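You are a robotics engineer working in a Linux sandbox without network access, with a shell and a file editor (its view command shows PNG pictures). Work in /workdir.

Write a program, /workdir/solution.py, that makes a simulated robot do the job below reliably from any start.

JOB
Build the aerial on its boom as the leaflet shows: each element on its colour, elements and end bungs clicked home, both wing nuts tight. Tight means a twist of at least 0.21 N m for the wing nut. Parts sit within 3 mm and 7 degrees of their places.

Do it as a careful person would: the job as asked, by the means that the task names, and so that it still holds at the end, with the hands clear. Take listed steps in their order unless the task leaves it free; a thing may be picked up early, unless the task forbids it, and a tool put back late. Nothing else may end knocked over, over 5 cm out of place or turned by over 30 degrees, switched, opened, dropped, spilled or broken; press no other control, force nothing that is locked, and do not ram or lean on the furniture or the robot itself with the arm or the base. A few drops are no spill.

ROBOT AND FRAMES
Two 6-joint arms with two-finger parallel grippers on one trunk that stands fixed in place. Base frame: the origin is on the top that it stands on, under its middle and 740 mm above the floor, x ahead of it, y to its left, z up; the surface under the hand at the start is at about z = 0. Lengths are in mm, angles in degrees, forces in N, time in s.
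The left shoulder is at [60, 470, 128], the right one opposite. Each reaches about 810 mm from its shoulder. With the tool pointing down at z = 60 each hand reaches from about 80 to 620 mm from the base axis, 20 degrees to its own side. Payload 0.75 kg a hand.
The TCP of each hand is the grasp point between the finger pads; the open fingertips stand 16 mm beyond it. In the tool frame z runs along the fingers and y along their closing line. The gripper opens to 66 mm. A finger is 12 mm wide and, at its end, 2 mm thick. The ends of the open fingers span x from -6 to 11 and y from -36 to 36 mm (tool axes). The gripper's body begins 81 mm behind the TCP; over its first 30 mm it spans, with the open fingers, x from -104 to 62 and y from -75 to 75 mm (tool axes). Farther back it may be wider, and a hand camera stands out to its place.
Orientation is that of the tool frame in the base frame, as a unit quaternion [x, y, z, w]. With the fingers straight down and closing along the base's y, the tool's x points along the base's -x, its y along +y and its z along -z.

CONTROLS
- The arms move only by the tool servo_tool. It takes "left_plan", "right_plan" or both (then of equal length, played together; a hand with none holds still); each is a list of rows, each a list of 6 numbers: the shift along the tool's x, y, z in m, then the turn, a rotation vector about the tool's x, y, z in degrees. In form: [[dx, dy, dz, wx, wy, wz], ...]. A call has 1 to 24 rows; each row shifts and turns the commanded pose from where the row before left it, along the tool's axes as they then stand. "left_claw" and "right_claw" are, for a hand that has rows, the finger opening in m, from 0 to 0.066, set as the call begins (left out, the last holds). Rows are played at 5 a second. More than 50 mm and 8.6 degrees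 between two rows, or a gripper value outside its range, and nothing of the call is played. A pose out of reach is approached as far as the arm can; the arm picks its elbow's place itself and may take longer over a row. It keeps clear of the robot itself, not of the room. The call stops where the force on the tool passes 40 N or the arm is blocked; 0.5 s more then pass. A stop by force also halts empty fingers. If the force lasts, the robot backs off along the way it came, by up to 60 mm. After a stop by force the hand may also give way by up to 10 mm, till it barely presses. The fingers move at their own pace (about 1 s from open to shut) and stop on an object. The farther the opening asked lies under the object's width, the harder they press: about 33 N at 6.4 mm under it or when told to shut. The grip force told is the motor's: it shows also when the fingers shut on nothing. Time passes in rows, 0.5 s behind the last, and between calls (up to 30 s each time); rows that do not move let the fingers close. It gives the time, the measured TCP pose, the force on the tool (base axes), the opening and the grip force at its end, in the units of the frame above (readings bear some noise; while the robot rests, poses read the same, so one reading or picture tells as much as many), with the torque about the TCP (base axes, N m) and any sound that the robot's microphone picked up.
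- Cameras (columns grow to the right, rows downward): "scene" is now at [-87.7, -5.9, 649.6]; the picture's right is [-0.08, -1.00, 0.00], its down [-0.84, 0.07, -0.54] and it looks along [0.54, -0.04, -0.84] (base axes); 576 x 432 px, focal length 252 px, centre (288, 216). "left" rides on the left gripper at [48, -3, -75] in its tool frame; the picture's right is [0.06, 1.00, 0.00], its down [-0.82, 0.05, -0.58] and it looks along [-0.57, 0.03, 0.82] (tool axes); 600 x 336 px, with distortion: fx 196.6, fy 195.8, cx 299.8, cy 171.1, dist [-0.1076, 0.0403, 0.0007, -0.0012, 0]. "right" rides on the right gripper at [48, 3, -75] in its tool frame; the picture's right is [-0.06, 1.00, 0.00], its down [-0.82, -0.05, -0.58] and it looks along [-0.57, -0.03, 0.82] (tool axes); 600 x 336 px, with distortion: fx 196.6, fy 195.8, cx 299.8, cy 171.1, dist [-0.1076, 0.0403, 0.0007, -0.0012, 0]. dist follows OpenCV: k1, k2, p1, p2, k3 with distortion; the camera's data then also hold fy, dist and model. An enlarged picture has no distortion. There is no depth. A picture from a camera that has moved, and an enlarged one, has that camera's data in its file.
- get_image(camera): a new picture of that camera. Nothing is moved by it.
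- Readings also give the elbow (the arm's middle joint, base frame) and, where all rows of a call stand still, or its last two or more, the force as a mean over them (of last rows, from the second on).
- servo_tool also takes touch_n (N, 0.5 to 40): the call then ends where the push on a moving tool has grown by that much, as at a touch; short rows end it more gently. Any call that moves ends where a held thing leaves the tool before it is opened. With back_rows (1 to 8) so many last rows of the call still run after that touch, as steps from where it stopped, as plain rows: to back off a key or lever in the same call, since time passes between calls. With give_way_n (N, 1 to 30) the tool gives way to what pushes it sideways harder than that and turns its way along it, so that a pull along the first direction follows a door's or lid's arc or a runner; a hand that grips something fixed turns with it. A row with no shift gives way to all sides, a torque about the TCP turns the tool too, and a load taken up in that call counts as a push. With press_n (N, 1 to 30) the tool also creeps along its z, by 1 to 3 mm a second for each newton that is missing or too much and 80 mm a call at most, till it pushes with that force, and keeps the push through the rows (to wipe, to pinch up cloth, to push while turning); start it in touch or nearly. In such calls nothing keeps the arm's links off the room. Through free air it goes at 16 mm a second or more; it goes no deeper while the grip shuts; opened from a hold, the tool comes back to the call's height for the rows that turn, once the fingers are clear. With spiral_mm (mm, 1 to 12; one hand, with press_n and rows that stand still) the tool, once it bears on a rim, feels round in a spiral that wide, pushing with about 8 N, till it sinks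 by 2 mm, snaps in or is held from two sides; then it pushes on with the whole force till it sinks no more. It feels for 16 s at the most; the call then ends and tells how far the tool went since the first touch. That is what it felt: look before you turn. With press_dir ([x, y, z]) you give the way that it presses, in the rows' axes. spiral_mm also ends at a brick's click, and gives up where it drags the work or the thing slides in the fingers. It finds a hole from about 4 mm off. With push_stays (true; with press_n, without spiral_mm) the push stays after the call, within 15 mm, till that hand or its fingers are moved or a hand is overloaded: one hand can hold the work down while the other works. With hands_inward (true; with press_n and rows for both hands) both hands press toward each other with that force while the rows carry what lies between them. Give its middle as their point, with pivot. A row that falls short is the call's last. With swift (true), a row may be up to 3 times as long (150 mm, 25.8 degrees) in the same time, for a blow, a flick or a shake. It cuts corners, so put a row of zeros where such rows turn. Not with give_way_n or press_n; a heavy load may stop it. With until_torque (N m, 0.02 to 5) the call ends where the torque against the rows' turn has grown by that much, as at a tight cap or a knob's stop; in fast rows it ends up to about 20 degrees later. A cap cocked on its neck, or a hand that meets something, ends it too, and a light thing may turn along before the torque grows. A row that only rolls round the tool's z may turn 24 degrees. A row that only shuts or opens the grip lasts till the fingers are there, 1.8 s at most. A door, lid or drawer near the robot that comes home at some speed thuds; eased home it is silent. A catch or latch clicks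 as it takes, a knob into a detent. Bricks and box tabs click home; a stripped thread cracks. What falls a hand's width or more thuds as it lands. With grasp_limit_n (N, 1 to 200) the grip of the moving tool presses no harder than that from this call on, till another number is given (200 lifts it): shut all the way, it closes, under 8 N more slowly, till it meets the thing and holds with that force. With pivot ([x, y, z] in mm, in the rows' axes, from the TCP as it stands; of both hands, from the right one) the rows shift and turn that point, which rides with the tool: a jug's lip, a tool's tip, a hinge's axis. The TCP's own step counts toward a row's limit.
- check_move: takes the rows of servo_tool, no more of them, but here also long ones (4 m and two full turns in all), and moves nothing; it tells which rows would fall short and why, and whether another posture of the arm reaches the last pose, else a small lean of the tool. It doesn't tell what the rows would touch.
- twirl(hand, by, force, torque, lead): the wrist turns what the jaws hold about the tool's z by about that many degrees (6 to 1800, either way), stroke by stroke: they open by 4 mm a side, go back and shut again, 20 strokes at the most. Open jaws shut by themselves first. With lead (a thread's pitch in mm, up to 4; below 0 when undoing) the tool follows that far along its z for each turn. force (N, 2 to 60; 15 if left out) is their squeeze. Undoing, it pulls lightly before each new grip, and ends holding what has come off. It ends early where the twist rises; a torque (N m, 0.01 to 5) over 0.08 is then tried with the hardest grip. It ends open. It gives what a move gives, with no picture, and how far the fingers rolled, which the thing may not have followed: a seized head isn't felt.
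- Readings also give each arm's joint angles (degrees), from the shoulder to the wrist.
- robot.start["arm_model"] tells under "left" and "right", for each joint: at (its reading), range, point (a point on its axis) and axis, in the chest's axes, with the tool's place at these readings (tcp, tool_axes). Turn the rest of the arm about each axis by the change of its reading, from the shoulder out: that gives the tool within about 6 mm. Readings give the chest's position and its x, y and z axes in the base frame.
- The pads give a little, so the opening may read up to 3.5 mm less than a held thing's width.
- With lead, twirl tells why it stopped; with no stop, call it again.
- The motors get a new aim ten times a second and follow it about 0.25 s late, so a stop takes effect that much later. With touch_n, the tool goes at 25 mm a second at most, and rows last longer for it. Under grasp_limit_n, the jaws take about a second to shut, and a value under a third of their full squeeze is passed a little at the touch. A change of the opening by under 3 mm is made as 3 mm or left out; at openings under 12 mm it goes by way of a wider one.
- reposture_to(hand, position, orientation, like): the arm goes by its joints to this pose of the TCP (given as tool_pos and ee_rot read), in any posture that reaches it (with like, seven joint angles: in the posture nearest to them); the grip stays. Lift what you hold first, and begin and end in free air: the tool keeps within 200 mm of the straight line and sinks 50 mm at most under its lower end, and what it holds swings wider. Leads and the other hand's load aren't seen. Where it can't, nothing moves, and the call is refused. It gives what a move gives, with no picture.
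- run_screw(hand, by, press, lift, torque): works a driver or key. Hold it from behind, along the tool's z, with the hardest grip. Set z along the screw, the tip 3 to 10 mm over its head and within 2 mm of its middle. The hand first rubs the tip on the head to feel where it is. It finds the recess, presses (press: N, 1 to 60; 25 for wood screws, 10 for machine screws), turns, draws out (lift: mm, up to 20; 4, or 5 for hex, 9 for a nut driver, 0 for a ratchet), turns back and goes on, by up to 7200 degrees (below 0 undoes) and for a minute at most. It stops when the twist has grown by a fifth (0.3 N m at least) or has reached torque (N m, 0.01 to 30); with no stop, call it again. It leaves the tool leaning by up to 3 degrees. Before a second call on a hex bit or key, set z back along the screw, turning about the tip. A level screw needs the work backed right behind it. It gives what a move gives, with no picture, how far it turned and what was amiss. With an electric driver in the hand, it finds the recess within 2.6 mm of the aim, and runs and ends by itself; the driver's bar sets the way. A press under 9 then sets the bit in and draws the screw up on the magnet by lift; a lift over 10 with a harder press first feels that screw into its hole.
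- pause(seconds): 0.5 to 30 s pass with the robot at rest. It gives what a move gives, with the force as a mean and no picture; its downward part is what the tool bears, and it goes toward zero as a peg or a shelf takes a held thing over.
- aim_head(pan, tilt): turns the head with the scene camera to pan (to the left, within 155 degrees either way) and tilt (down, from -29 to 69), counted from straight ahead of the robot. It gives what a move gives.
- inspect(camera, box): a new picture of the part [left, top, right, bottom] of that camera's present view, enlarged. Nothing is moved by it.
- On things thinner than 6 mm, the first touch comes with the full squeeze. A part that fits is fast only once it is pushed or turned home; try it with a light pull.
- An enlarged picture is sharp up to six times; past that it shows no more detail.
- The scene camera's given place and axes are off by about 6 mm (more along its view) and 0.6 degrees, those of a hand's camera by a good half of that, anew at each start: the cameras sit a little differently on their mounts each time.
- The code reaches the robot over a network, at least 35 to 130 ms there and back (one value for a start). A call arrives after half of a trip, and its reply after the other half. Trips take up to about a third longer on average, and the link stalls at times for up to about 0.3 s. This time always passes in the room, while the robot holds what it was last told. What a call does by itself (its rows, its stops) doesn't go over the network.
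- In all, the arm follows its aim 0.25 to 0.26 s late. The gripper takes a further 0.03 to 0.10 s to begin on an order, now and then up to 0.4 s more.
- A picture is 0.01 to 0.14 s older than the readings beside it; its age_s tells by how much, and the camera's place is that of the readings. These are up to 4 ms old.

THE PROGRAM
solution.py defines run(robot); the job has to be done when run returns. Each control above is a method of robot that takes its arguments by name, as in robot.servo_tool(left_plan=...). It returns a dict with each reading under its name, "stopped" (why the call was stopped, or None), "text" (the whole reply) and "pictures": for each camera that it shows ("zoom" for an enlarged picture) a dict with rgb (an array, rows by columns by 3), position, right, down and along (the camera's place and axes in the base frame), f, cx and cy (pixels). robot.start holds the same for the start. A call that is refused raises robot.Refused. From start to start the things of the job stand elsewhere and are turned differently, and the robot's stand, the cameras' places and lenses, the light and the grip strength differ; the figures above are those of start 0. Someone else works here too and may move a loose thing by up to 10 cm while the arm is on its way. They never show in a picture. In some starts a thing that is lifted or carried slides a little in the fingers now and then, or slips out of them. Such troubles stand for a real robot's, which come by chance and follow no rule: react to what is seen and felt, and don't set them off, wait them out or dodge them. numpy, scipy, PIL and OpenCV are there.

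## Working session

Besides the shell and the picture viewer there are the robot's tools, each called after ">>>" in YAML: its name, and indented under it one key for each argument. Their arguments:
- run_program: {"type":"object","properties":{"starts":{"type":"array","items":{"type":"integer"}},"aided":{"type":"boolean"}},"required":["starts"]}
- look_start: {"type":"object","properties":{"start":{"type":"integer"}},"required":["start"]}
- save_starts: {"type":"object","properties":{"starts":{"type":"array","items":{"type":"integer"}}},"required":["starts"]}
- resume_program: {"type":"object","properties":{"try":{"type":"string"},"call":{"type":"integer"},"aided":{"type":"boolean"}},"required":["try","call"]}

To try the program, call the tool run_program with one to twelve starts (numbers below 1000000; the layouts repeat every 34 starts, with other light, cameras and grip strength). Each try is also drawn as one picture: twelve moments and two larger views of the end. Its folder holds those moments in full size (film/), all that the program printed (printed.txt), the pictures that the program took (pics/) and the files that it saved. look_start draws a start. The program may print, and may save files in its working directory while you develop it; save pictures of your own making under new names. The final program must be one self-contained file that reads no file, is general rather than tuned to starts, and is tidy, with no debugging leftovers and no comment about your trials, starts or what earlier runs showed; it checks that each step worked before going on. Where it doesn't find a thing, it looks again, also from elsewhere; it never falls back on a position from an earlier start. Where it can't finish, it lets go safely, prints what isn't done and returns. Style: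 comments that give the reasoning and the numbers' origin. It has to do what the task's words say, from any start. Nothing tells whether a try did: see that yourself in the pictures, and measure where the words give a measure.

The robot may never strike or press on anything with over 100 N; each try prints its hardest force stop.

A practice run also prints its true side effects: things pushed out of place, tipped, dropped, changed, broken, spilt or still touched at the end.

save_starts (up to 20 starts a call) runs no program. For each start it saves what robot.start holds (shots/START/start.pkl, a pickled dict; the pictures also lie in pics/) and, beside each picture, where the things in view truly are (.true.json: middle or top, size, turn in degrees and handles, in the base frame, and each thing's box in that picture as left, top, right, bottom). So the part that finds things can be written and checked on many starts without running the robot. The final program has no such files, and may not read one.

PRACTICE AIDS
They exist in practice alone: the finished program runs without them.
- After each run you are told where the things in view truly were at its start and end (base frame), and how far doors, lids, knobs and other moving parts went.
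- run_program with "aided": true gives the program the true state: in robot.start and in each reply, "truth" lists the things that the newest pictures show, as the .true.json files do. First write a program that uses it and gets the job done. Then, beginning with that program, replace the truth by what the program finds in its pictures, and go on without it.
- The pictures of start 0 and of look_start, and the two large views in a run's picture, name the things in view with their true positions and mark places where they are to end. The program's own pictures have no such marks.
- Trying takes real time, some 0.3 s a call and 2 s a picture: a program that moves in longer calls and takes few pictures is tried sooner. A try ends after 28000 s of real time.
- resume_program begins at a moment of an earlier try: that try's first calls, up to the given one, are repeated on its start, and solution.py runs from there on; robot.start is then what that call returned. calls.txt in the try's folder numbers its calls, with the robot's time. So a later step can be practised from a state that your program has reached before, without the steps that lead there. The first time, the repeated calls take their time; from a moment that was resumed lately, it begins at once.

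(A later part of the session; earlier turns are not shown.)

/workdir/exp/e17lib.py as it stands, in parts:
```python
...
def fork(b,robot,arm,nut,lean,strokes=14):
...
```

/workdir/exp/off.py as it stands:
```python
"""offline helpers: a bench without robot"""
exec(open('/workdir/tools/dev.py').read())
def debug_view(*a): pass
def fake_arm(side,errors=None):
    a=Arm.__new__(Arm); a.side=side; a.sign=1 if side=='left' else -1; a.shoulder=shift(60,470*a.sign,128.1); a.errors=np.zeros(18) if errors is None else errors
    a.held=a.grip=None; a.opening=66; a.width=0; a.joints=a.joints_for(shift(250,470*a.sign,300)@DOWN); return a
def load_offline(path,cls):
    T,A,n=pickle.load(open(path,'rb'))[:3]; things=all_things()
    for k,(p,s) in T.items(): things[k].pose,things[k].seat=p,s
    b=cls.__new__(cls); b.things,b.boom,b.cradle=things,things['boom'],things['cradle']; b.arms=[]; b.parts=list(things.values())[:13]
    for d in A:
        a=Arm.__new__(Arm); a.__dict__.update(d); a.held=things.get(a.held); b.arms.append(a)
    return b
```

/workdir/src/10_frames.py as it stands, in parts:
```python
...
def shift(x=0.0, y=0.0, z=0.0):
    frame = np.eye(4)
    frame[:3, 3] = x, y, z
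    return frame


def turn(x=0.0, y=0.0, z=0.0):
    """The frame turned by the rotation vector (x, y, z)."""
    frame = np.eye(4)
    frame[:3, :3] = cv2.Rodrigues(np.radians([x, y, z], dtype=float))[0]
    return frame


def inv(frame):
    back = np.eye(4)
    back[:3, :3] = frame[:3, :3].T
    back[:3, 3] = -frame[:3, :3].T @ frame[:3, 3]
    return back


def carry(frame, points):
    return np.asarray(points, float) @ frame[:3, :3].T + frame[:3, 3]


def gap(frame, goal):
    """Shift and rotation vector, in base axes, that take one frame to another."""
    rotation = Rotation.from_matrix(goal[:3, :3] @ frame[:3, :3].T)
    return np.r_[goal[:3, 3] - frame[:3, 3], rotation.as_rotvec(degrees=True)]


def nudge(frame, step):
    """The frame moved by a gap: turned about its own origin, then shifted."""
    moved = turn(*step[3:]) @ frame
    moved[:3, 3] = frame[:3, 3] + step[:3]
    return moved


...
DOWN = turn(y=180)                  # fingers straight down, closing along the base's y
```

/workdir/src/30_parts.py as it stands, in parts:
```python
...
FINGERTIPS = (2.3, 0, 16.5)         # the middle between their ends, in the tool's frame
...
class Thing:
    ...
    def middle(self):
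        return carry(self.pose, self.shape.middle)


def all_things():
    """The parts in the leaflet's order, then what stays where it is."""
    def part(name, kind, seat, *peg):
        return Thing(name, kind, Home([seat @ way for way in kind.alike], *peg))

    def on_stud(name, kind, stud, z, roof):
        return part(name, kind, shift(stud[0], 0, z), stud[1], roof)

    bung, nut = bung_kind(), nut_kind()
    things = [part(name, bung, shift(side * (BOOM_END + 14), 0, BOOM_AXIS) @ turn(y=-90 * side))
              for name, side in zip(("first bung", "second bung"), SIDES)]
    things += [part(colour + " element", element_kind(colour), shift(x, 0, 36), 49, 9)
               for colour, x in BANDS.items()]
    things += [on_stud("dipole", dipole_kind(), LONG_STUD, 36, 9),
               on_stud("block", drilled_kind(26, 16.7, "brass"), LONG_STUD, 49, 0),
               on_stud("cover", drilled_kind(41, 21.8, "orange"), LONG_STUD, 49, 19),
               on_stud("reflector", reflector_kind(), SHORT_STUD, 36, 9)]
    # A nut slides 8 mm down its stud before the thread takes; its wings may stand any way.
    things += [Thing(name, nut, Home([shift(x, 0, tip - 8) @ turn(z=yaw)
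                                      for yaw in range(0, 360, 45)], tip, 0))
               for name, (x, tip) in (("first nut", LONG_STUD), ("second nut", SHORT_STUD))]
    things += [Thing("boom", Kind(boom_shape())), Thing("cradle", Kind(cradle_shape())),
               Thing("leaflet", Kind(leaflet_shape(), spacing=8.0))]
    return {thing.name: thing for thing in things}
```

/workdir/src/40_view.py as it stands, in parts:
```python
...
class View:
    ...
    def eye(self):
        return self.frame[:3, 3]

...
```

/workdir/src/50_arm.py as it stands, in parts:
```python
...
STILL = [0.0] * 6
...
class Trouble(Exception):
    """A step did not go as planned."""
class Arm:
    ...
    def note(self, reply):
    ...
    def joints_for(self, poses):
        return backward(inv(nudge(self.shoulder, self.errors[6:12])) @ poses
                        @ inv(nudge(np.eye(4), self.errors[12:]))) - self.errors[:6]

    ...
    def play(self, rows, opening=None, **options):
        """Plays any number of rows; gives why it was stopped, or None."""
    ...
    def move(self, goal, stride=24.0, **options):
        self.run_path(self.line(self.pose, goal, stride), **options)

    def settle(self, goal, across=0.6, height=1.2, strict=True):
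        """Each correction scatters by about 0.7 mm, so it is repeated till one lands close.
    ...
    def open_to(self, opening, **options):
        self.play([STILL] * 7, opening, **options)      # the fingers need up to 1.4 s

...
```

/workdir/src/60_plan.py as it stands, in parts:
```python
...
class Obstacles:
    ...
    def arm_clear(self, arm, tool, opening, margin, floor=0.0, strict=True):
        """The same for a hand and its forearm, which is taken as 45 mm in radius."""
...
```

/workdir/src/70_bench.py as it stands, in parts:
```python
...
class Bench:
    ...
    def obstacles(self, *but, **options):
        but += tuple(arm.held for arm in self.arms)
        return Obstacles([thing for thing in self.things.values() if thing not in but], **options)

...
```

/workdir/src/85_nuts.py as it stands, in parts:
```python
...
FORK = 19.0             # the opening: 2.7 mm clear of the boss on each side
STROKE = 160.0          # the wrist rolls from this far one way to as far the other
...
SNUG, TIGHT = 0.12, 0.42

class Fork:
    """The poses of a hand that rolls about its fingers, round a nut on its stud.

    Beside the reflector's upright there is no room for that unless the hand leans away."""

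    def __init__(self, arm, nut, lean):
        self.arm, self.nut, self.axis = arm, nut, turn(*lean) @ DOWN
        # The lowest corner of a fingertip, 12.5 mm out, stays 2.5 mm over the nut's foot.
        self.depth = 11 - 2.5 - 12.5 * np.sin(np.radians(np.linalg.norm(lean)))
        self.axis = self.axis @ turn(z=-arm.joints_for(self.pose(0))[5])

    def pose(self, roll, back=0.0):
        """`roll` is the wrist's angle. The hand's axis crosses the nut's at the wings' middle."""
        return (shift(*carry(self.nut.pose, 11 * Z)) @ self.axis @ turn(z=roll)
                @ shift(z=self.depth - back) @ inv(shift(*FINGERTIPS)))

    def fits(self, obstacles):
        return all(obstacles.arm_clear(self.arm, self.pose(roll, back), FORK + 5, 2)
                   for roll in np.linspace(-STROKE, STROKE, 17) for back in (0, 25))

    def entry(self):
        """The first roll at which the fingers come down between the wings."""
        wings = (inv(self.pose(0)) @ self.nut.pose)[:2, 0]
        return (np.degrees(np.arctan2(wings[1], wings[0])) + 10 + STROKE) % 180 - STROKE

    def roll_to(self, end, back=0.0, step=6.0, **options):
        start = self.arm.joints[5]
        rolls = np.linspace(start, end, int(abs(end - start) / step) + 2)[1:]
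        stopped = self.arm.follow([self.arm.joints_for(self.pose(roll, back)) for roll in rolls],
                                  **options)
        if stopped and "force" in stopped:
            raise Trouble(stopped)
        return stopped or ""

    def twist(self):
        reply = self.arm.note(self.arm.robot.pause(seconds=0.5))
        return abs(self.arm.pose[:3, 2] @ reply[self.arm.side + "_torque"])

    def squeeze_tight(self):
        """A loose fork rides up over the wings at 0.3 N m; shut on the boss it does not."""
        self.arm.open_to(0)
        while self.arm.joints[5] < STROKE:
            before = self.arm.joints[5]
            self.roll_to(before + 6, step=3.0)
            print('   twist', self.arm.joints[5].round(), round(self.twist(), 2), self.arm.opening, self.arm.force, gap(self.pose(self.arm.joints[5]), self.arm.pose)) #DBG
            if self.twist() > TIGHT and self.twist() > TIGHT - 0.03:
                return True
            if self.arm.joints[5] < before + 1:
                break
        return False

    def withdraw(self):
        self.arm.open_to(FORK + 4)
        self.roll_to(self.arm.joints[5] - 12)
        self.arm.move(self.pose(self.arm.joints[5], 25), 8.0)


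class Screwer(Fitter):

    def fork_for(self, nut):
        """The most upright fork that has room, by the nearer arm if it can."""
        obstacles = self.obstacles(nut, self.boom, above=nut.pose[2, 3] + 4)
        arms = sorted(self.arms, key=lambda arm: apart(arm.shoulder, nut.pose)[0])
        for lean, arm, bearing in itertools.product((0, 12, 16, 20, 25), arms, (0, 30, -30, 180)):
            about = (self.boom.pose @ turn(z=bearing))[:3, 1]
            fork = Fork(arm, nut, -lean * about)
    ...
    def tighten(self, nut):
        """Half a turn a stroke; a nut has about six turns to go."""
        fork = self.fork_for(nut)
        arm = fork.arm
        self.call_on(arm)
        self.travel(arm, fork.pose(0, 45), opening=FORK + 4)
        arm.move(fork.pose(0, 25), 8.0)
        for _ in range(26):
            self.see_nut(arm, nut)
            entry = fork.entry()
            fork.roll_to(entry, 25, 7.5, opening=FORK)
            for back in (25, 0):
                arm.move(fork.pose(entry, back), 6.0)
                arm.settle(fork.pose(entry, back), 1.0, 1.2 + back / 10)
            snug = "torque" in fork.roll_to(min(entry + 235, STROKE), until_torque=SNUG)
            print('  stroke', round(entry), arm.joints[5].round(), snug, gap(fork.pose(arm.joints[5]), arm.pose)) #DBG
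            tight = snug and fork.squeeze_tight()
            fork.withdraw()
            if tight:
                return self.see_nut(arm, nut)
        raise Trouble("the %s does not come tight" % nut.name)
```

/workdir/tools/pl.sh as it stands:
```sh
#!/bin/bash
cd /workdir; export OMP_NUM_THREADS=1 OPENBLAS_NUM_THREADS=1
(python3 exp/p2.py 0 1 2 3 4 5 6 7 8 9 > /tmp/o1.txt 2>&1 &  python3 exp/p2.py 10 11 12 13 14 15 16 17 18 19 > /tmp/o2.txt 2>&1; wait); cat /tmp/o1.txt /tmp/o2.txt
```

```bash
cd /workdir && grep -n "stroke\|twist\|nut \|fork\|peck\|down\|push" runs/038_start1/printed.txt | sed 's/\[v[0-9]*\]//g' | cut -c1-190 | tail -95
```

```text
61:  spot first nut 0.66 [ 0.74 -1.28  0.01  0.14  1.01 -0.1 ]
62:  spot first nut 0.77 [-0.38  0.04  0.18 -0.31 -0.18 -0.06]
64:  grip first nut 0.74 0.73 [-0.02  0.03 -0.3   0.33 -0.22  0.44] [-0.02  0.03 -0.3   0.32 -0.23  0.44] 7.1
65:  grip first nut 0.71 0.74 [-0.21  0.07  0.32  0.03 -0.9  -0.03] [-0.35  0.06  0.37  0.45 -2.4   0.03] 7.1
66:  spot first nut 0.62 [-0.25  0.14  1.39  0.45  0.2   1.02]
68:MOVE 1011 first nut left 0 mount [140. -80.  10.] mount
69:  spot first nut 0.65 [ 0.33  0.5   1.26 -0.11  0.24 -0.02]
70:  spot first nut 0.71 [ 0.2   0.06  0.62 -0.27 -0.17  0.13]
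72:  grip first nut 0.7 0.71 [-0.08  0.    0.44  0.04 -0.02  0.04] [ 0.4   0.08  0.08 -0.3   1.77 -0.03] 12.4
73:  grip first nut 0.67 0.66 [0.   0.   0.   0.04 0.22 0.08] [ 0.01  0.01 -0.    0.03  0.3   0.12] 12.4
76:  peck [0. 0.] [-0.72 -0.56  2.53 -0.09  0.11  0.04] past entry 5.5 [ 0.   0.4 -1.4]
77:  grip first nut 0.73 0.73 [-0.1   0.06  0.22 -0.32 -0.01 -0.09] [ 0.55  0.03 -0.23 -0.25  2.62 -0.12] 12.4
78:  push [-0.04 -0.15  1.23 -0.15 -0.04 -0.01] [ 0.84 -1.32  8.49]
81:  seat first nut 0.75 [ 0.49 -0.15  1.18  0.06 -0.09  0.02]
82:  fork left 0 0
83:  nut 0.59 [-69.95  -0.94  76.55] yaw 46
84:  stroke -87 147.0 False [-1.51 -1.78 -6.71  0.25  0.21 -0.5 ]
85:  nut 0.77 [-68.82   0.5   76.74] yaw -157
86:  stroke -65 160.0 False [-0.53 -0.69  0.68 -0.24 -0.05 -0.1 ]
87:  nut 0.76 [-69.79   0.37  76.68] yaw -168
88:  stroke -53 160.0 False [-0.63 -0.57 -4.44  0.15  0.08 -0.17]
89:  nut 0.79 [-69.99   0.37  76.31] yaw -168
90:  stroke -53 160.0 False [-0.73 -1.62 -5.88  0.24  0.41 -0.1 ]
91:  nut 0.76 [-69.     0.45  75.93] yaw -168
92:  stroke -54 160.0 False [-0.92 -1.31 -5.8   0.21  0.3  -0.15]
93:  nut 0.76 [-69.21   0.47  75.83] yaw -168
94:  stroke -53 160.0 False [-1.45 -0.81 -6.78  0.29  0.16 -0.27]
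95:  nut 0.76 [-69.56   0.46  75.16] yaw -169
96:  stroke -53 159.0 False [-1.25 -0.55 -6.13  0.21  0.3  -0.13]
97:  nut 0.77 [-69.56   0.17  74.67] yaw 10
98:  stroke -52 160.0 False [-0.88 -1.54 -5.54  0.18  0.19 -0.21]
99:  nut 0.79 [-69.03   0.26  74.51] yaw 12
100:  stroke -54 160.0 False [-1.37 -0.66 -0.01 -0.4   0.24  0.01]
101:  nut 0.77 [-69.24   0.54  73.99] yaw 12
102:  stroke -53 160.0 False [ 0.07 -0.87 -0.17 -0.27 -0.16 -0.09]
103:  nut 0.75 [-69.15   1.27  73.69] yaw 13
104:  stroke -55 160.0 False [-1.46 -0.72 -4.65  0.32  0.27 -0.18]
105:  nut 0.74 [-69.76   0.98  73.36] yaw 11
106:  stroke -53 160.0 False [-1.07 -1.58 -3.33 -0.07  0.14 -0.13]
107:  nut 0.75 [-69.43   0.59  73.11] yaw 22
108:  stroke -64 -27.0 True [ 0.2   0.21 -1.14  0.08  0.04 -0.07]
109:   twist -23.0 0.22 12.2 [-0.83 -0.54 -0.64] [-0.77 -0.38 -1.04  0.03  0.21 -0.13]
110:   twist -17.0 0.33 12.4 [-0.36 -2.16  5.45] [-0.77  0.02 -1.14  0.05  0.17 -0.17]
111:   twist -12.0 0.33 12.4 [-1.34 -0.98 -0.02] [-0.54  0.4  -1.04  0.06  0.11 -0.18]
112:   twist -6.0 0.41 12.4 [-2.16 -0.27 -3.46] [-0.47  0.14  0.86  0.11  0.16 -0.22]
113:   twist -1.0 0.42 12.4 [-2.66 -0.6  -0.46] [-0.21 -0.15 -0.73  0.06  0.01 -0.31]
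114:   twist 5.0 0.51 12.7 [-4.56  2.11 -3.1 ] [-0.12 -0.05 -0.84 -0.05  0.01 -0.29]
115:   twist 10.0 0.5 12.7 [-4.95  2.03 -4.37] [-0.02 -0.09 -0.64  0.05  0.16 -0.28]
116:  nut 0.65 [-69.47  -0.4   72.42] yaw 151
118:MOVE 1243 second nut right 29 move [ 372. -381.    7.] [230. -80.]
119:  spot second nut 0.75 [ 0.25 -0.29  1.63 -0.19  0.28  0.88]
120:  spot second nut 0.78 [-0.09  0.07  0.21 -0.04  0.03 -0.19]
122:  grip second nut 0.77 0.77 [-0.3   0.04  0.16  0.22  0.16 -0.24] [-0.32  0.04  0.16 -0.02  0.11 -0.09] 7.1
123:  grip second nut 0.81 0.8 [ 0.09 -0.12  0.03  0.41  0.41  0.08] [ 0.1  -0.12  0.02  0.49  0.44  0.04] 7.1
124:  spot second nut 0.64 [ 0.69 -0.59  2.16  0.21  0.17  0.22]
126:MOVE 1269 second nut left 0 mount [231. -81.  11.] mount
127:  spot second nut 0.63 [ 0.88 -0.97  0.45 -0.05  0.24 -0.51]
128:  spot second nut 0.68 [ 0.42  0.07  0.07 -0.22 -0.13  0.  ]
130:  grip second nut 0.72 0.72 [ 0.91  0.06  0.31 -0.28 -0.01 -0.02] [ 0.91  0.06  0.33 -0.29 -0.02 -0.02] 12.4
131:  grip second nut 0.66 0.68 [-0.21 -0.14  0.39  0.41  0.02  0.29] [-0.28 -0.11  0.48  0.25 -0.16  0.19] 12.4
134:  peck [0. 0.] [ 0.17 -1.03  2.72 -0.34 -0.16  0.06] past entry 5.3 [0.4 0.8 2.2]
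135:  grip second nut 0.66 0.65 [ 0.11  0.12 -0.23 -0.43 -0.43 -0.35] [-0.27  0.13  0.07 -0.4  -1.53 -0.34] 12.4
136:  push [ 0.07 -1.04  2.53 -0.34 -0.33  0.06] [ 0.92 -1.34 12.32]
139:  seat second nut 0.72 [ 0.78  0.02  2.48 -0.2   0.24  0.36]
140:  fork left 12 0
141:  nut 0.80 [-183.72    0.     53.78] yaw -89
142:  stroke -113 122.0 False [-0.31 -2.43  0.05 -0.21 -0.43 -0.32]
143:  nut 0.74 [-183.06    1.04   53.68] yaw 71
144:  stroke -93 142.0 False [-1.8  -1.46  0.58 -0.2   0.05  0.08]
145:  nut 0.73 [-184.55    1.65   53.35] yaw -128
146:  stroke -73 160.0 False [-1.76 -1.72 -0.35 -0.24  0.14  0.54]
147:  nut 0.79 [-183.12    1.75   53.16] yaw 30
148:  stroke -51 161.0 False [-1.8  -1.67 -0.29 -0.43  0.62  0.9 ]
149:  nut 0.76 [-183.29    1.57   52.93] yaw -149
150:  stroke -52 161.0 False [-1.89 -1.66  1.15 -0.48  0.1   0.71]
151:  nut 0.75 [-182.91    1.77   52.72] yaw -148
152:  stroke -53 160.0 False [-0.73 -2.12  3.97 -0.26 -0.15  0.31]
153:  nut 0.75 [-183.71    0.42   52.34] yaw -148
154:  stroke -54 161.0 False [-0.69 -1.56 -0.45 -0.48  0.28  0.9 ]
155:  nut 0.76 [-182.95    1.26   51.86] yaw 29
156:  stroke -51 161.0 False [-1.99 -1.82  1.34 -0.25  0.19  0.5 ]
157:  nut 0.78 [-182.69    1.6    51.24] yaw 32
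158:  stroke -53 161.0 False [-0.86 -0.9   1.45 -0.38 -0.01  0.73]
159:  nut 0.74 [-183.78    1.34   50.75] yaw -149
160:  stroke -52 160.0 False [-1.19 -2.13 -1.54 -0.01  0.18  0.45]
161:  nut 0.75 [-182.92    1.61   50.46] yaw -149
162:  stroke -52 160.0 False [-1.26 -1.37  0.14 -0.12  0.25  0.6 ]
163:  nut 0.78 [-183.28    1.54   50.29] yaw 31
164:  stroke -52 111.0 True [-0.81 -2.51 -0.41 -0.49 -0.15  0.31]
165:   twist 116.0 0.33 15.9 [-4.95  1.37  3.08] [-2.41 -2.05  0.05 -0.11  0.41  0.11]
166:   twist 122.0 0.4 16.1 [-5.35 -0.45  3.05] [-2.24 -1.89  0.23 -0.11  0.27  0.13]
167:   twist 128.0 0.42 16.1 [-7.09 -1.26  3.42] [-1.62 -1.74 -0.1  -0.07  0.29  0.24]
168:   twist 134.0 0.44 16.3 [-8.66 -1.96  0.85] [-1.33 -1.61 -0.02 -0.06  0.32  0.32]
169:   twist 140.0 0.55 16.3 [-8.61 -2.35  5.98] [-1.39 -1.49 -0.05 -0.21  0.35  0.55]
170:  nut 0.75 [-183.37    1.53   49.97] yaw 48
```

```bash
cd /workdir && sleep 60; cat /tmp/sv_all.txt; grep -n "until_torque" runs/038_start1/log.txt | head -3 | cut -c1-400; awk 'NR>=250 && NR<=285' runs/038_start1/log.txt | cut -c1-230
```

```text
0 51s 63 pics stand 0.73 leaflet 0.96 0.54 missing [] boom [ 372. -100.]
1 36s 43 pics stand 0.73 leaflet 0.98 0.48 missing [] boom [380.  -7.]
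    {'first bun': 0.5, 'second bu': 0.9, 'red eleme': 2.5, 'yellow el': 1.3, 'green ele': 0.6, 'blue elem': 2.0, 'white ele': 2.1, 'dipole': 1.1, 'block': 1.5, 'cover': 0.6, 'reflector': 1.7, 'first nut': 2.4, 'second nu': 2.1, 'boom': 0.0, 'cradle': 0.0, 'leaflet': 5.6}
2 35s 48 pics stand 0.68 leaflet 0.96 0.52 missing [] boom [327. -68.]
3 40s 49 pics stand 0.69 leaflet 0.99 0.45 missing [] boom [379. -52.]
4 50s 72 pics stand 0.65 leaflet 0.88 0.45 missing [] boom [381. -15.]
5 45s 59 pics stand 0.70 leaflet 0.98 0.47 missing [] boom [369.  -5.]
6 48s 66 pics stand 0.72 leaflet 0.97 0.48 missing [] boom [ 369. -111.]
    {'first bun': 1.2, 'second bu': 1.1, 'red eleme': 0.5, 'yellow el': 0.3, 'green ele': 0.8, 'blue elem': 1.2, 'white ele': 1.0, 'dipole': 1.7, 'block': 1.1, 'cover': 1.0, 'reflector': 1.3, 'first nut': 3.3, 'second nu': 0.8, 'boom': 0.0, 'cradle': 0.0, 'leaflet': 2.6}
7 49s 54 pics stand 0.70 leaflet 0.98 0.48 missing [] boom [319.  26.]
8 52s 68 pics stand 0.72 leaflet 0.99 0.5  missing [] boom [273. -10.]
9 49s 56 pics stand 0.65 leaflet 1.0 0.44  missing [] boom [378.  -1.]
10 40s 49 pics stand 0.72 leaflet 0.99 0.43 missing [] boom [368. -57.]
11 35s 45 pics stand 0.71 leaflet 0.98 0.53 missing [] boom [ 368. -100.]
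12 39s 54 pics stand 0.70 leaflet 0.96 0.49 missing [] boom [325.  38.]
13 44s 46 pics stand 0.75 leaflet 0.97 0.49 missing [] boom [335. -66.]
14 60s 81 pics stand 0.69 leaflet 0.98 0.5  missing ['blue element'] boom [375. -97.]
15 36s 46 pics stand 0.73 leaflet 0.98 0.51 missing [] boom [280. -63.]
    {'first bun': 1.0, 'second bu': 0.9, 'red eleme': 0.4, 'yellow el': 0.7, 'green ele': 0.5, 'blue elem': 1.1, 'white ele': 0.3, 'dipole': 2.0, 'block': 0.9, 'cover': 0.9, 'reflector': 2.4, 'first nut': 1.5, 'second nu': 1.3, 'boom': 0.0, 'cradle': 0.0, 'leaflet': 3.6}
16 38s 45 pics stand 0.73 leaflet 0.99 0.5  missing [] boom [366.  -4.]
    {'first bun': 1.0, 'second bu': 1.3, 'red eleme': 2.1, 'yellow el': 0.3, 'green ele': 1.7, 'blue elem': 2.4, 'white ele': 1.6, 'dipole': 2.1, 'block': 0.9, 'cover': 0.6, 'reflector': 2.7, 'first nut': 1.0, 'second nu': 1.3, 'boom': 0.0, 'cradle': 0.0, 'leaflet': 2.0}
17 35s 48 pics stand 0.72 leaflet 0.98 0.54 missing [] boom [ 378. -124.]
    {'first bun': 0.5, 'second bu': 1.6, 'red eleme': 2.0, 'yellow el': 1.8, 'green ele': 1.4, 'blue elem': 2.8, 'white ele': 2.2, 'dipole': 0.7, 'block': 1.9, 'cover': 0.9, 'reflector': 1.2, 'first nut': 1.2, 'second nu': 0.8, 'boom': 0.0, 'cradle': 0.0, 'leaflet': 4.6}
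18 53s 66 pics stand 0.72 leaflet 0.99 0.47 missing [] boom [375. -72.]
19 62s 68 pics stand 0.72 leaflet 0.97 0.49 missing [] boom [ 380. -110.]
    {'first bun': 1.1, 'second bu': 0.7, 'red eleme': 0.6, 'yellow el': 0.5, 'green ele': 1.0, 'blue elem': 2.7, 'white ele': 1.3, 'dipole': 0.1, 'block': 1.6, 'cover': 0.5, 'reflector': 1.8, 'first nut': 1.2, 'second nu': 1.2, 'boom': 0.0, 'cradle': 0.0, 'leaflet': 5.0}
225:#1053 [310] servo_tool {'until_torque': 0.12, 'left_plan': 24} t=1825 p=[374.4  56.3  89.9] q=[ 52.4  35.3   0.   64.    0.9  80.3 -52.7] F=[ 4.1 -3.6  1.1] T=[ 0.04 -0.01  0.  ] w=18.9 g=0 | 
226:#1054 [316] servo_tool {'until_torque': 0.12, 'left_plan': 19} t=1829 p=[370.4  60.   88.6] q=[  52.3   34.3    0.    66.1    1.4   79.4 -146.9] F=[ 3.7 -4.4  1.8] T=[0.04 0.08 0.03] w=18.9 g=0 | 
239:#1067 [335] servo_tool {'until_torque': 0.12, 'left_plan': 24} t=1858 p=[373.8  57.4  96.5] q=[ 52.3  34.4   0.   64.3   1.1  80.3 -76.3] F=[ 0.5 -1.4 -1.3] T=[-0.08 -0.06  0.02] w=19.1 g=0 | 
#1078 [350] servo_tool {'left_plan': 4} t=1882 p=[380.3  60.7  93.4] q=[51.6 35.6  0.  62.8  0.8 81.6 53.2] F=[-2.1  2.9 -0.7] T=[-0.06 -0.04 -0.03] w=19.1 g=0 | 
#1079 [351] servo_tool {'left_plan': 4} t=1883 p=[380.3  59.2  94.1] q=[51.6 35.6  0.  62.7  1.1 81.5 53.2] F=[ 1.1 -1.2 -0.5] T=[ 0.07  0.01 -0.03] w=19.1 g=0 | 
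#1080 [357] servo_tool {'until_torque': 0.12, 'left_plan': 24} t=1888 p=[373.5  58.   92.3] q=[ 52.2  34.7   0.   64.6   1.2  80.2 -88.5] F=[ 4.4 -4.7  0.8] T=[0.06 0.   0.04] w=19.3 g=1 | 
#1081 [362] servo_tool {'until_torque': 0.12, 'left_plan': 15} t=1892 p=[373.   61.7  91. ] q=[  52.    34.2    0.    65.7    1.3   79.8 -160. ] F=[ 3.7 -5.1  2. ] T=[0.09 0.04 0.03] w=19.1 g=1 | 
#1082 [364] servo_tool {'left_claw': 0.023, 'left_plan': 7} t=1894 p=[373.   62.6  90.5] q=[  52.    34.2    0.    65.9    1.3   79.7 -160.1] F=[ 2.73 -4.03  0.38] T=[0.06 0.06 0.01] w=23.0 g=0 | 
#1083 [364] servo_tool {'left_plan': 6} t=1896 p=[374.   61.9  96.1] q=[  51.9   34.     0.    65.1    1.3   80.4 -148.2] F=[-0.2 -0.3 -1.6] T=[-0.07 -0.06  0.02] w=23.0 g=0 | 
#1084 [365] servo_tool {'left_plan': 7} t=1898 p=[373.5  62.9 119.2] q=[  51.9   33.3    0.    61.8    1.3   84.7 -148.2] F=[-0.5  1.3 -1.7] T=[-0.07 -0.02 -0.01] w=23.0 g=0 | 
#1085 [366] inspect {'camera': 'left', 'box': [176, 58, 416, 192]} | 
#1086 [369] servo_tool {'left_claw': 0.019, 'left_plan': 24} t=1904 p=[379.8  58.5 127.3] q=[51.8 33.9  0.  59.3  0.9 85.5 31.1] F=[ 1.1 -0.3  0.4] T=[ 0.    0.08 -0.01] w=19.1 g=0 | 
#1087 [370] servo_tool {'left_claw': 0.019, 'left_plan': 6} t=1906 p=[379.8  60.6 126.4] q=[51.7 33.9  0.  59.5  0.9 85.7 53.4] F=[ 0.9 -0.2  0.5] T=[0.08 0.02 0.01] w=19.1 g=0 | 
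#1088 [370] servo_tool {'left_plan': 5} t=1907 p=[379.8  60.2 121.2] q=[51.7 34.4  0.  59.6  1.  85.5 53.4] F=[ 2.  -1.5  0.2] T=[ 0.01  0.   -0.04] w=19.1 g=0 | 
#1089 [371] servo_tool {'left_plan': 8} t=1909 p=[380.6  61.5  94.9] q=[51.6 35.2  0.  63.2  0.8 81.3 52.8] F=[-0.1  0.7 -0.6] T=[-0.03 -0.03  0.  ] w=19.1 g=0 | 
#1090 [377] servo_tool {'until_torque': 0.12, 'left_plan': 24} t=1915 p=[373.6  57.4  90. ] q=[ 52.3  35.    0.   64.6   1.1  79.9 -88.2] F=[ 4.7 -5.1  1.3] T=[0.08 0.04 0.01] w=19.3 g=1 | 
#1091 [382] servo_tool {'until_torque': 0.12, 'left_plan': 15} t=1918 p=[372.9  61.2  89.2] q=[  51.9   34.5    0.    65.6    1.6   79.8 -159.7] F=[ 3.9 -3.9  1.7] T=[0.03 0.07 0.03] w=19.3 g=1 | 
#1092 [385] servo_tool {'left_claw': 0.023, 'left_plan': 7} t=1921 p=[373.   61.1  89.3] q=[  51.9   34.5    0.    65.6    1.6   79.8 -159.7] F=[-1.56  1.78 -0.75] T=[-0.05 -0.06  0.02] w=23.2 g=0 | 
#1093 [385] servo_tool {'left_plan': 6} t=1923 p=[372.8  64.4  94. ] q=[  52.    33.8    0.    65.9    1.    80.2 -147.8] F=[-1.5  1.7 -1.1] T=[-0.04 -0.03 -0.02] w=23.2 g=0 | 
#1094 [386] servo_tool {'left_plan': 7} t=1925 p=[373.   61.3 119.6] q=[  52.    33.3    0.    61.9    1.5   84.3 -147.8] F=[ 1.9 -1.6  0.7] T=[ 0.08  0.03 -0.04] w=23.2 g=0 | 
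#1095 [387] inspect {'camera': 'left', 'box': [173, 58, 411, 191]} | 
#1096 [390] servo_tool {'left_claw': 0.019, 'left_plan': 24} t=1931 p=[380.8  59.3 127.1] q=[51.7 34.   0.  59.1  0.8 85.7 31.3] F=[-3.5  3.1 -1. ] T=[-0.08 -0.08  0.  ] w=19.3 g=0 | 
#1097 [390] servo_tool {'left_claw': 0.019, 'left_plan': 6} t=1932 p=[380.6  60.4 126.4] q=[51.6 34.1  0.  59.1  0.9 86.  53.8] F=[-4.   2.6 -1.1] T=[-0.02 -0.07 -0.02] w=19.3 g=0 | 
#1098 [391] servo_tool {'left_plan': 5} t=1934 p=[380.3  60.8 119.3] q=[51.6 34.6  0.  59.6  0.8 85.5 53.8] F=[-2.6  3.1 -0.5] T=[-0.08 -0.11  0.03] w=19.3 g=0 | 
#1099 [392] servo_tool {'left_plan': 8} t=1936 p=[380.   60.3  96. ] q=[51.6 35.1  0.  63.2  1.  81.2 53.7] F=[-1.1  0.6  0. ] T=[ 0.03 -0.09  0.  ] w=19.3 g=0 | 
#1100 [393] servo_tool {'left_plan': 4} t=1938 p=[380.3  60.4  95.6] q=[51.6 35.3  0.  63.   0.9 81.4 53.9] F=[-1.2  1.9 -0.9] T=[-0.03 -0.04 -0.04] w=19.3 g=0 | 
#1101 [399] servo_tool {'until_torque': 0.12, 'left_plan': 24} t=1943 p=[374.1  57.3  89. ] q=[ 52.3  35.1   0.   64.6   1.1  79.8 -87.5] F=[ 3.8 -5.2  1.1] T=[-0.07 -0.01  0.01] w=18.9 g=1 | 
#1102 [404] servo_tool {'until_torque': 0.12, 'left_plan': 15} t=1946 p=[372.8  61.1  88.9] q=[  52.    34.5    0.    65.7    1.4   79.7 -159.5] F=[ 1.2 -2.7  1. ] T=[0.08 0.05 0.02] w=18.6 g=1 | 
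#1103 [405] servo_tool {'left_claw': 0.023, 'left_plan': 7} t=1948 p=[373.   61.2  89. ] q=[  52.    34.5    0.    65.7    1.4   79.7 -159.6] F=[ 1.48 -2.1  -0.08] T=[0.   0.02 0.03] w=22.8 g=0 | 
#1104 [406] servo_tool {'left_plan': 6} t=1950 p=[373.7  61.9  93.5] q=[  52.    34.3    0.    65.1    1.3   80.4 -147.7] F=[ 0.9 -1.5  0.5] T=[ 0.05  0.02 -0.02] w=22.8 g=0 | 
#1105 [407] servo_tool {'left_plan': 7} t=1952 p=[372.   62.8 117.5] q=[  52.    33.     0.    62.8    1.5   83.9 -147.7] F=[ 0.6 -0.6 -1. ] T=[0.01 0.01 0.02] w=22.8 g=0 | 
#1106 [407] inspect {'camera': 'left', 'box': [173, 55, 416, 191]} | 
#1107 [410] servo_tool {'left_claw': 0.019, 'left_plan': 24} t=1958 p=[381.3  58.1 128.3] q=[51.9 34.5  0.  58.1  0.5 86.3 30.9] F=[-3.7  3.7 -1.2] T=[-0.11 -0.05  0.02] w=18.6 g=0 | 
#1108 [411] servo_tool {'left_claw': 0.019, 'left_plan': 6} t=1960 p=[380.9  59.5 124.4] q=[51.7 34.5  0.  58.8  0.7 86.  53.3] F=[ 1.9 -3.3  0.5] T=[0.06 0.05 0.  ] w=18.6 g=0 | 
#1109 [411] servo_tool {'left_plan': 4} t=1962 p=[379.4  61.2 117.9] q=[51.6 34.5  0.  60.1  1.  85.3 53.3] F=[-0.2  1.  -0.8] T=[0.01 0.   0.02] w=18.6 g=0 | 
#1110 [412] servo_tool {'left_plan': 4} t=1963 p=[381.2  60.  123.1] q=[51.6 34.5  0.  59.1  0.8 85.7 53.3] F=[-0.6  1.  -0.4] T=[-0.06 -0.02  0.04] w=18.6 g=0 | 
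#1111 [412] servo_tool {'left_plan': 4} t=1964 p=[380.5  60.6 120.2] q=[51.6 34.5  0.  59.6  0.8 85.4 53.1] F=[ 0.6 -0.2  0.6] T=[0.08 0.08 0.  ] w=18.6 g=0 | 
#1112 [413] servo_tool {'left_plan': 8} t=1966 p=[380.   59.1  97. ] q=[51.7 35.4  0.  62.5  1.  81.8 53.1] F=[-0.8  0.4  0.4] T=[0.02 0.02 0.01] w=18.6 g=0 | 
#1113 [414] servo_tool {'left_plan': 4} t=1968 p=[380.5  59.5  95.6] q=[51.7 35.4  0.  62.8  0.8 81.5 53.5] F=[ 1.7 -2.4  0.6] T=[ 0.06  0.04 -0.01] w=18.6 g=0 | 
```

```bash
cd /workdir && grep -h "STATE\|MOVE" runs/036_start1/printed.txt runs/038_start1/printed.txt | sed 's/\[v[0-9]*\]//g' | cut -c1-120; (tools/pl.sh > /tmp/pl_all.txt 2>&1 &) ; cat exp/p2.py
```

```text
STATE 143 wall 259 cpu 101 sim 261
MOVE 151 first bung left 10 move [315. 189.  12.] [128. 100.]
MOVE 179 first bung right 5 mount [140.  99.  10.] mount
STATE 221 wall 355 cpu 106 sim 395
MOVE 230 second bung left 10 move [238.  72.  12.] [270. 124.]
MOVE 257 second bung left 5 mount [261. 129.  10.] mount
STATE 301 wall 455 cpu 110 sim 533
MOVE 310 green element right 12 move [434. -24.   9.] [ 272. -140.]
MOVE 347 block left 2 free [517.  49.   8.] [500. 190.]
MOVE 374 cover left 0 mount [296.  22.  11.] [230. 160.]
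MOVE 401 red element right 11 move [ 326. -521.    9.] [ 320. -500.]
MOVE 429 red element right 0 mount [ 320. -501.   14.] mount
STATE 461 wall 642 cpu 125 sim 791
MOVE 469 yellow element right 10 move [ 468. -281.    9.] [ 500. -260.]
MOVE 498 yellow element right 0 mount [ 500. -261.   13.] mount
STATE 534 wall 738 cpu 132 sim 911
MOVE 542 green element right 10 move [ 261. -140.   10.] [ 260. -140.]
MOVE 571 green element right 0 mount [ 261. -140.   13.] mount
MOVE 588 green element right 0 mount [ 260. -139.   12.] mount
STATE 620 wall 869 cpu 150 sim 1063
MOVE 628 blue element right 11 move [ 111. -227.    9.] [ 110. -230.]
MOVE 654 blue element right 0 mount [ 111. -229.   14.] mount
STATE 681 wall 954 cpu 155 sim 1165
MOVE 689 white element left 12 move [162. -24.   9.] [160. -14.]
MOVE 728 white element right 10 move [170. -21.  11.] [170. -20.]
MOVE 756 white element right 0 mount [170. -20.  14.] mount
STATE 783 wall 1110 cpu 169 sim 1350
MOVE 791 dipole left 0 mount [272. 403.   9.] mount
STATE 828 wall 1171 cpu 173 sim 1426
MOVE 836 block left 0 mount [501. 191.   8.] mount
MOVE 889 block left 0 mount [498. 147.  17.] mount
MOVE 915 block left 0 mount [499. 137.  18.] mount
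MOVE 940 block left 0 mount [496. 133.  13.] mount
MOVE 968 block left 0 mount [497. 130.  16.] mount
MOVE 991 block left 0 mount [498. 134.  16.] mount
MOVE 1018 block left 0 mount [498. 139.  17.] mount
STATE 829 wall 4 cpu 3 sim 1430
MOVE 837 block left 0 mount [501. 191.   8.] mount
STATE 871 wall 55 cpu 9 sim 1496
MOVE 879 cover left 0 mount [229. 160.  12.] mount
STATE 913 wall 113 cpu 15 sim 1566
MOVE 921 reflector left 0 mount [374. 295.  42.] mount
STATE 951 wall 169 cpu 24 sim 1631
MOVE 959 first nut right 12 move [ 465. -344.    7.] [ 470. -311.]
STATE 977 wall 203 cpu 29 sim 1679
MOVE 984 first nut right 28 move [ 471. -321.    8.] [140. -80.]
STATE 1003 wall 234 cpu 32 sim 1726
MOVE 1011 first nut left 0 mount [140. -80.  10.] mount
STATE 1235 wall 712 cpu 47 sim 2227
MOVE 1243 second nut right 29 move [ 372. -381.    7.] [230. -80.]
STATE 1261 wall 749 cpu 49 sim 2272
MOVE 1269 second nut left 0 mount [231. -81.  11.] mount
STATE 1465 wall 1294 cpu 62 sim 2748
"""dry run of the job's planning on surveyed layouts"""
exec(open('/workdir/exp/off.py').read())
import io,contextlib
def dry(st,verbose=True):
    P=pickle.load(open(f'/workdir/exp/sv{st}.pkl','rb')); b=Builder.__new__(Builder); b.things=all_things(); b.arms=[fake_arm(s) for s in('left','right')]
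    b.parts=[t for t in b.things.values() if t.home]; b.boom,b.cradle=b.things['boom'],b.things['cradle']
    for k,p in P.items(): b.things[k].pose=p
    out=[]; T=time.time(); n=0
    for part in b.parts:
        if part.pose is None: part.seat=part.home.seats[0]; b.slide_boom(0); continue
        for it in range(12):
            t=time.time()
            try: moved,m=b.choose(part)
            except Trouble as e: pickle.dump({k:(t.pose,t.seat) for k,t in b.things.items()},open('/tmp/fail%d_%s.pkl'%(st,part.name.replace(' ','_')),'wb')); out.append('FAIL %s'%e); part.seat=part.home.seats[0]; b.slide_boom(0); break
            n+=1; arm=m.arm; note=''
            moved.pose=m.taken; tool=m.taken@m.hold.tool; arm.opening=66; arm.joints=arm.joints_for(shift(250,470*arm.sign,300)@DOWN)
            if b.way_to(arm,tool@shift(z=-LOOK_BACK),opening=0) is None:
                arm.opening=m.hold.width+PLAY
                if b.way_to(arm,tool@shift(z=-LOOK_BACK)) is None: note+='!noway'
            ob=b.obstacles(moved); w=ob.way_out(arm,tool,m.hold.width,ob.ways_out(moved,m.hold.use!='drag')); arm.held,arm.grip,arm.opening=moved,inv(m.hold.tool),m.hold.width
            if leeway(arm.joints_for(w[-1]@tool))<-4: note+='!liftreach'
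            arm.joints=arm.joints_for(w[-1]@tool)
            if m.put is None:
                seat=b.seat_for(arm,part,arm.grip,b.things.values()); goal=b.stations(part,seat,arm.grip)[0]
            else: goal=raised(m.put,45)@inv(arm.grip)
            if '!lift' not in note and b.way_to(arm,goal) is None: note+='!nocarry'
            arm.held=None
            out.append('%s:%s%d%s%s%s%s'%(moved.name.replace('first ','1').replace('second ','2')[:3],arm.side[0],[h is m.hold for h in moved.kind.holds].index(True),'f'*(m.hold.use=='free'),'~'*bool(np.hypot(*(w[-1]@tool-tool)[:2,3])>1 or w[-1][0,0]<.99)+'D'*(m.hold.use=='drag'),'*' if m.put is None else '>(%d,%d)'%tuple(m.put[:2,3]),note)+('[%.0fs]'%(time.time()-t) if time.time()-t>8 else ''))
            if m.put is None: part.seat=seat; b.slide_boom(0); break
            moved.pose=m.put
        else: out.append('LOOP'); part.seat=part.home.seats[0]; b.slide_boom(0)
    print(st,n,'moves %.0fs'%(time.time()-T),' '.join(out),flush=True)
if __name__=='__main__':
    for st in map(int,sys.argv[1:]): dry(st)
```

```bash
cd /workdir && cat tools/ed.py && python3 - <<'EOF'
import sys; sys.path.insert(0,'tools')
import re
p='src/85_nuts.py'; s=open(p).read()
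a=s.index('class Fork:'); b=s.index('class Screwer')
new='''class Fork:
    """A hand that rolls about the axis of its last joint, round a nut on its stud. The other
    joints stay at rest meanwhile, so their friction holds the hand in place.

    Beside the reflector's upright there is no room for that unless the hand leans away."""

    def __init__(self, arm, nut, lean):
        self.arm, self.nut, self.axis = arm, nut, turn(*lean) @ DOWN
        # The lowest corner of a fingertip, 13.6 mm out, stays 2.5 mm over the nut's foot.
        self.depth = 11 - 2.5 - 13.6 * np.sin(np.radians(np.linalg.norm(lean))) - FINGERTIPS[2]
        self.axis = self.axis @ turn(z=-arm.joints_for(self.pose(0))[5])

    def pose(self, roll, back=0.0):
        """`roll` is the wrist's angle. The hand's axis crosses the nut's at the wings' middle."""
        return (shift(*carry(self.nut.pose, 11 * Z)) @ self.axis @ turn(z=roll)
                @ shift(z=self.depth - back) @ nudge(np.eye(4), self.arm.errors[12:]))

    def fits(self, obstacles):
        return all(obstacles.arm_clear(self.arm, self.pose(roll, back), FORK + 5, 2)
                   for roll in np.linspace(-STROKE, STROKE, 17) for back in (0, 25))

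    def entry(self):
        """The first roll at which the fingers come down between the wings."""
        wings = (inv(self.pose(0)) @ self.nut.pose)[:2, 0]
        return (np.degrees(np.arctan2(wings[1], wings[0])) + STROKE) % 180 - STROKE

    def roll_to(self, end, step, **options):
        """Gives why it was stopped, if it was."""
        angle = end - self.arm.joints[5]
        count = int(abs(angle) / step) + 1
        stopped = self.arm.play([STILL[:5] + [float(angle / count)]] * count + [STILL], **options)
        if stopped and "force" in stopped:
            raise Trouble(stopped)
        return stopped or ""

    def twist(self):
        reply = self.arm.note(self.arm.robot.pause(seconds=0.5))
        return abs(self.arm.pose[:3, 2] @ reply[self.arm.side + "_torque"])

    def squeeze_tight(self):
        """A loose fork rides up over the wings at 0.3 N m; shut on the boss it does not. The
        middle of the fingers goes on the nut's axis now, so that both wings bear alike."""
        arm = self.arm
        arm.open_to(0)
        while arm.joints[5] < STROKE:
            before = arm.joints[5]
            arm.move(self.pose(before + 6) @ shift(-FINGERTIPS[0]), 2.0)
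            print('   twist', arm.joints[5].round(), round(self.twist(), 2), arm.opening, arm.force, gap(self.pose(arm.joints[5]) @ shift(-2.3), arm.pose)) #DBG
            if self.twist() > TIGHT and self.twist() > TIGHT - 0.03:
                return True
            if arm.joints[5] < before + 1:
                break
        return False

    def withdraw(self):
        """Comes off the wings first, lest they lift the boom by their friction."""
        self.roll_to(self.arm.joints[5] - 15, 3.0, opening=FORK + 4)
        self.arm.move(self.pose(self.arm.joints[5], 25), 8.0)


'''
s=s[:a]+new+s[b:]
s=s.replace('''            fork.roll_to(entry, 25, 7.5, opening=FORK)
            for back in (25, 0):
                arm.move(fork.pose(entry, back), 6.0)
                arm.settle(fork.pose(entry, back), 1.0, 1.2 + back / 10)
            snug = "torque" in fork.roll_to(min(entry + 235, STROKE), until_torque=SNUG)
''','''            fork.roll_to(entry, 23.0, opening=FORK)
            for back in (18, 0):
                arm.move(fork.pose(entry, back), 6.0)
                arm.settle(fork.pose(entry, back), 1.0, 1.2 + back / 10)
            snug = "torque" in fork.roll_to(STROKE, 8.0, until_torque=SNUG)
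''')
s=s.replace('''            tight = snug and fork.squeeze_tight()
''','''            tight = snug and fork.squeeze_tight()
            if snug:
                arm.open_to(FORK + 4)
''')
s=s.replace('''        self.roll_to(self.arm.joints[5] - 15, 3.0, opening=FORK + 4)
''','''        self.roll_to(self.arm.joints[5] - 20, 10.0)
''')
open(p,'w').write(s)
p='src/30_parts.py'; s=open(p).read()
s=s.replace("# A nut slides 8 mm down its stud","# A nut slides 6.5 mm down its stud").replace("shift(x, 0, tip - 8) @ turn(z=yaw)","shift(x, 0, tip - 6.5) @ turn(z=yaw)")
open(p,'w').write(s)
EOF
sed -n 95,125p src/85_nuts.py
```

```text
def edit(path,*pairs):
    path='/workdir/'+path; s=open(path).read()
    for a,b in zip(pairs[::2],pairs[1::2]):
        assert s.count(a)==1,(path,s.count(a),a)
        s=s.replace(a,b)
    open(path,'w').write(s)
def swap(path,start,end,new):
    path='/workdir/'+path; s=open(path).read(); assert s.count(start)==1,(s.count(start),start); a=s.index(start); b=len(s) if end is None else s.index(end,a+1)
    open(path,'w').write(s[:a]+new+s[b:])
        if fit.support < 0.3:
            raise Trouble("the %s is not to be seen on its stud" % nut.name)
        self.slide_boom((inv(self.boom.pose) @ fit.pose)[0, 3] - nut.seat[0, 3])
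        nut.pose = fit.pose

    def tighten(self, nut):
        """Half a turn a stroke; a nut has about six turns to go."""
        fork = self.fork_for(nut)
        arm = fork.arm
        self.call_on(arm)
        self.travel(arm, fork.pose(0, 45), opening=FORK + 4)
        arm.move(fork.pose(0, 25), 8.0)
        for _ in range(26):
            self.see_nut(arm, nut)
            entry = fork.entry()
            fork.roll_to(entry, 23.0, opening=FORK)
            for back in (18, 0):
                arm.move(fork.pose(entry, back), 6.0)
                arm.settle(fork.pose(entry, back), 1.0, 1.2 + back / 10)
            snug = "torque" in fork.roll_to(STROKE, 8.0, until_torque=SNUG)
            print('  stroke', round(entry), arm.joints[5].round(), snug, gap(fork.pose(arm.joints[5]), arm.pose)) #DBG
            tight = snug and fork.squeeze_tight()
            if snug:
                arm.open_to(FORK + 4)
            fork.withdraw()
            if tight:
                return self.see_nut(arm, nut)
        raise Trouble("the %s does not come tight" % nut.name)
```

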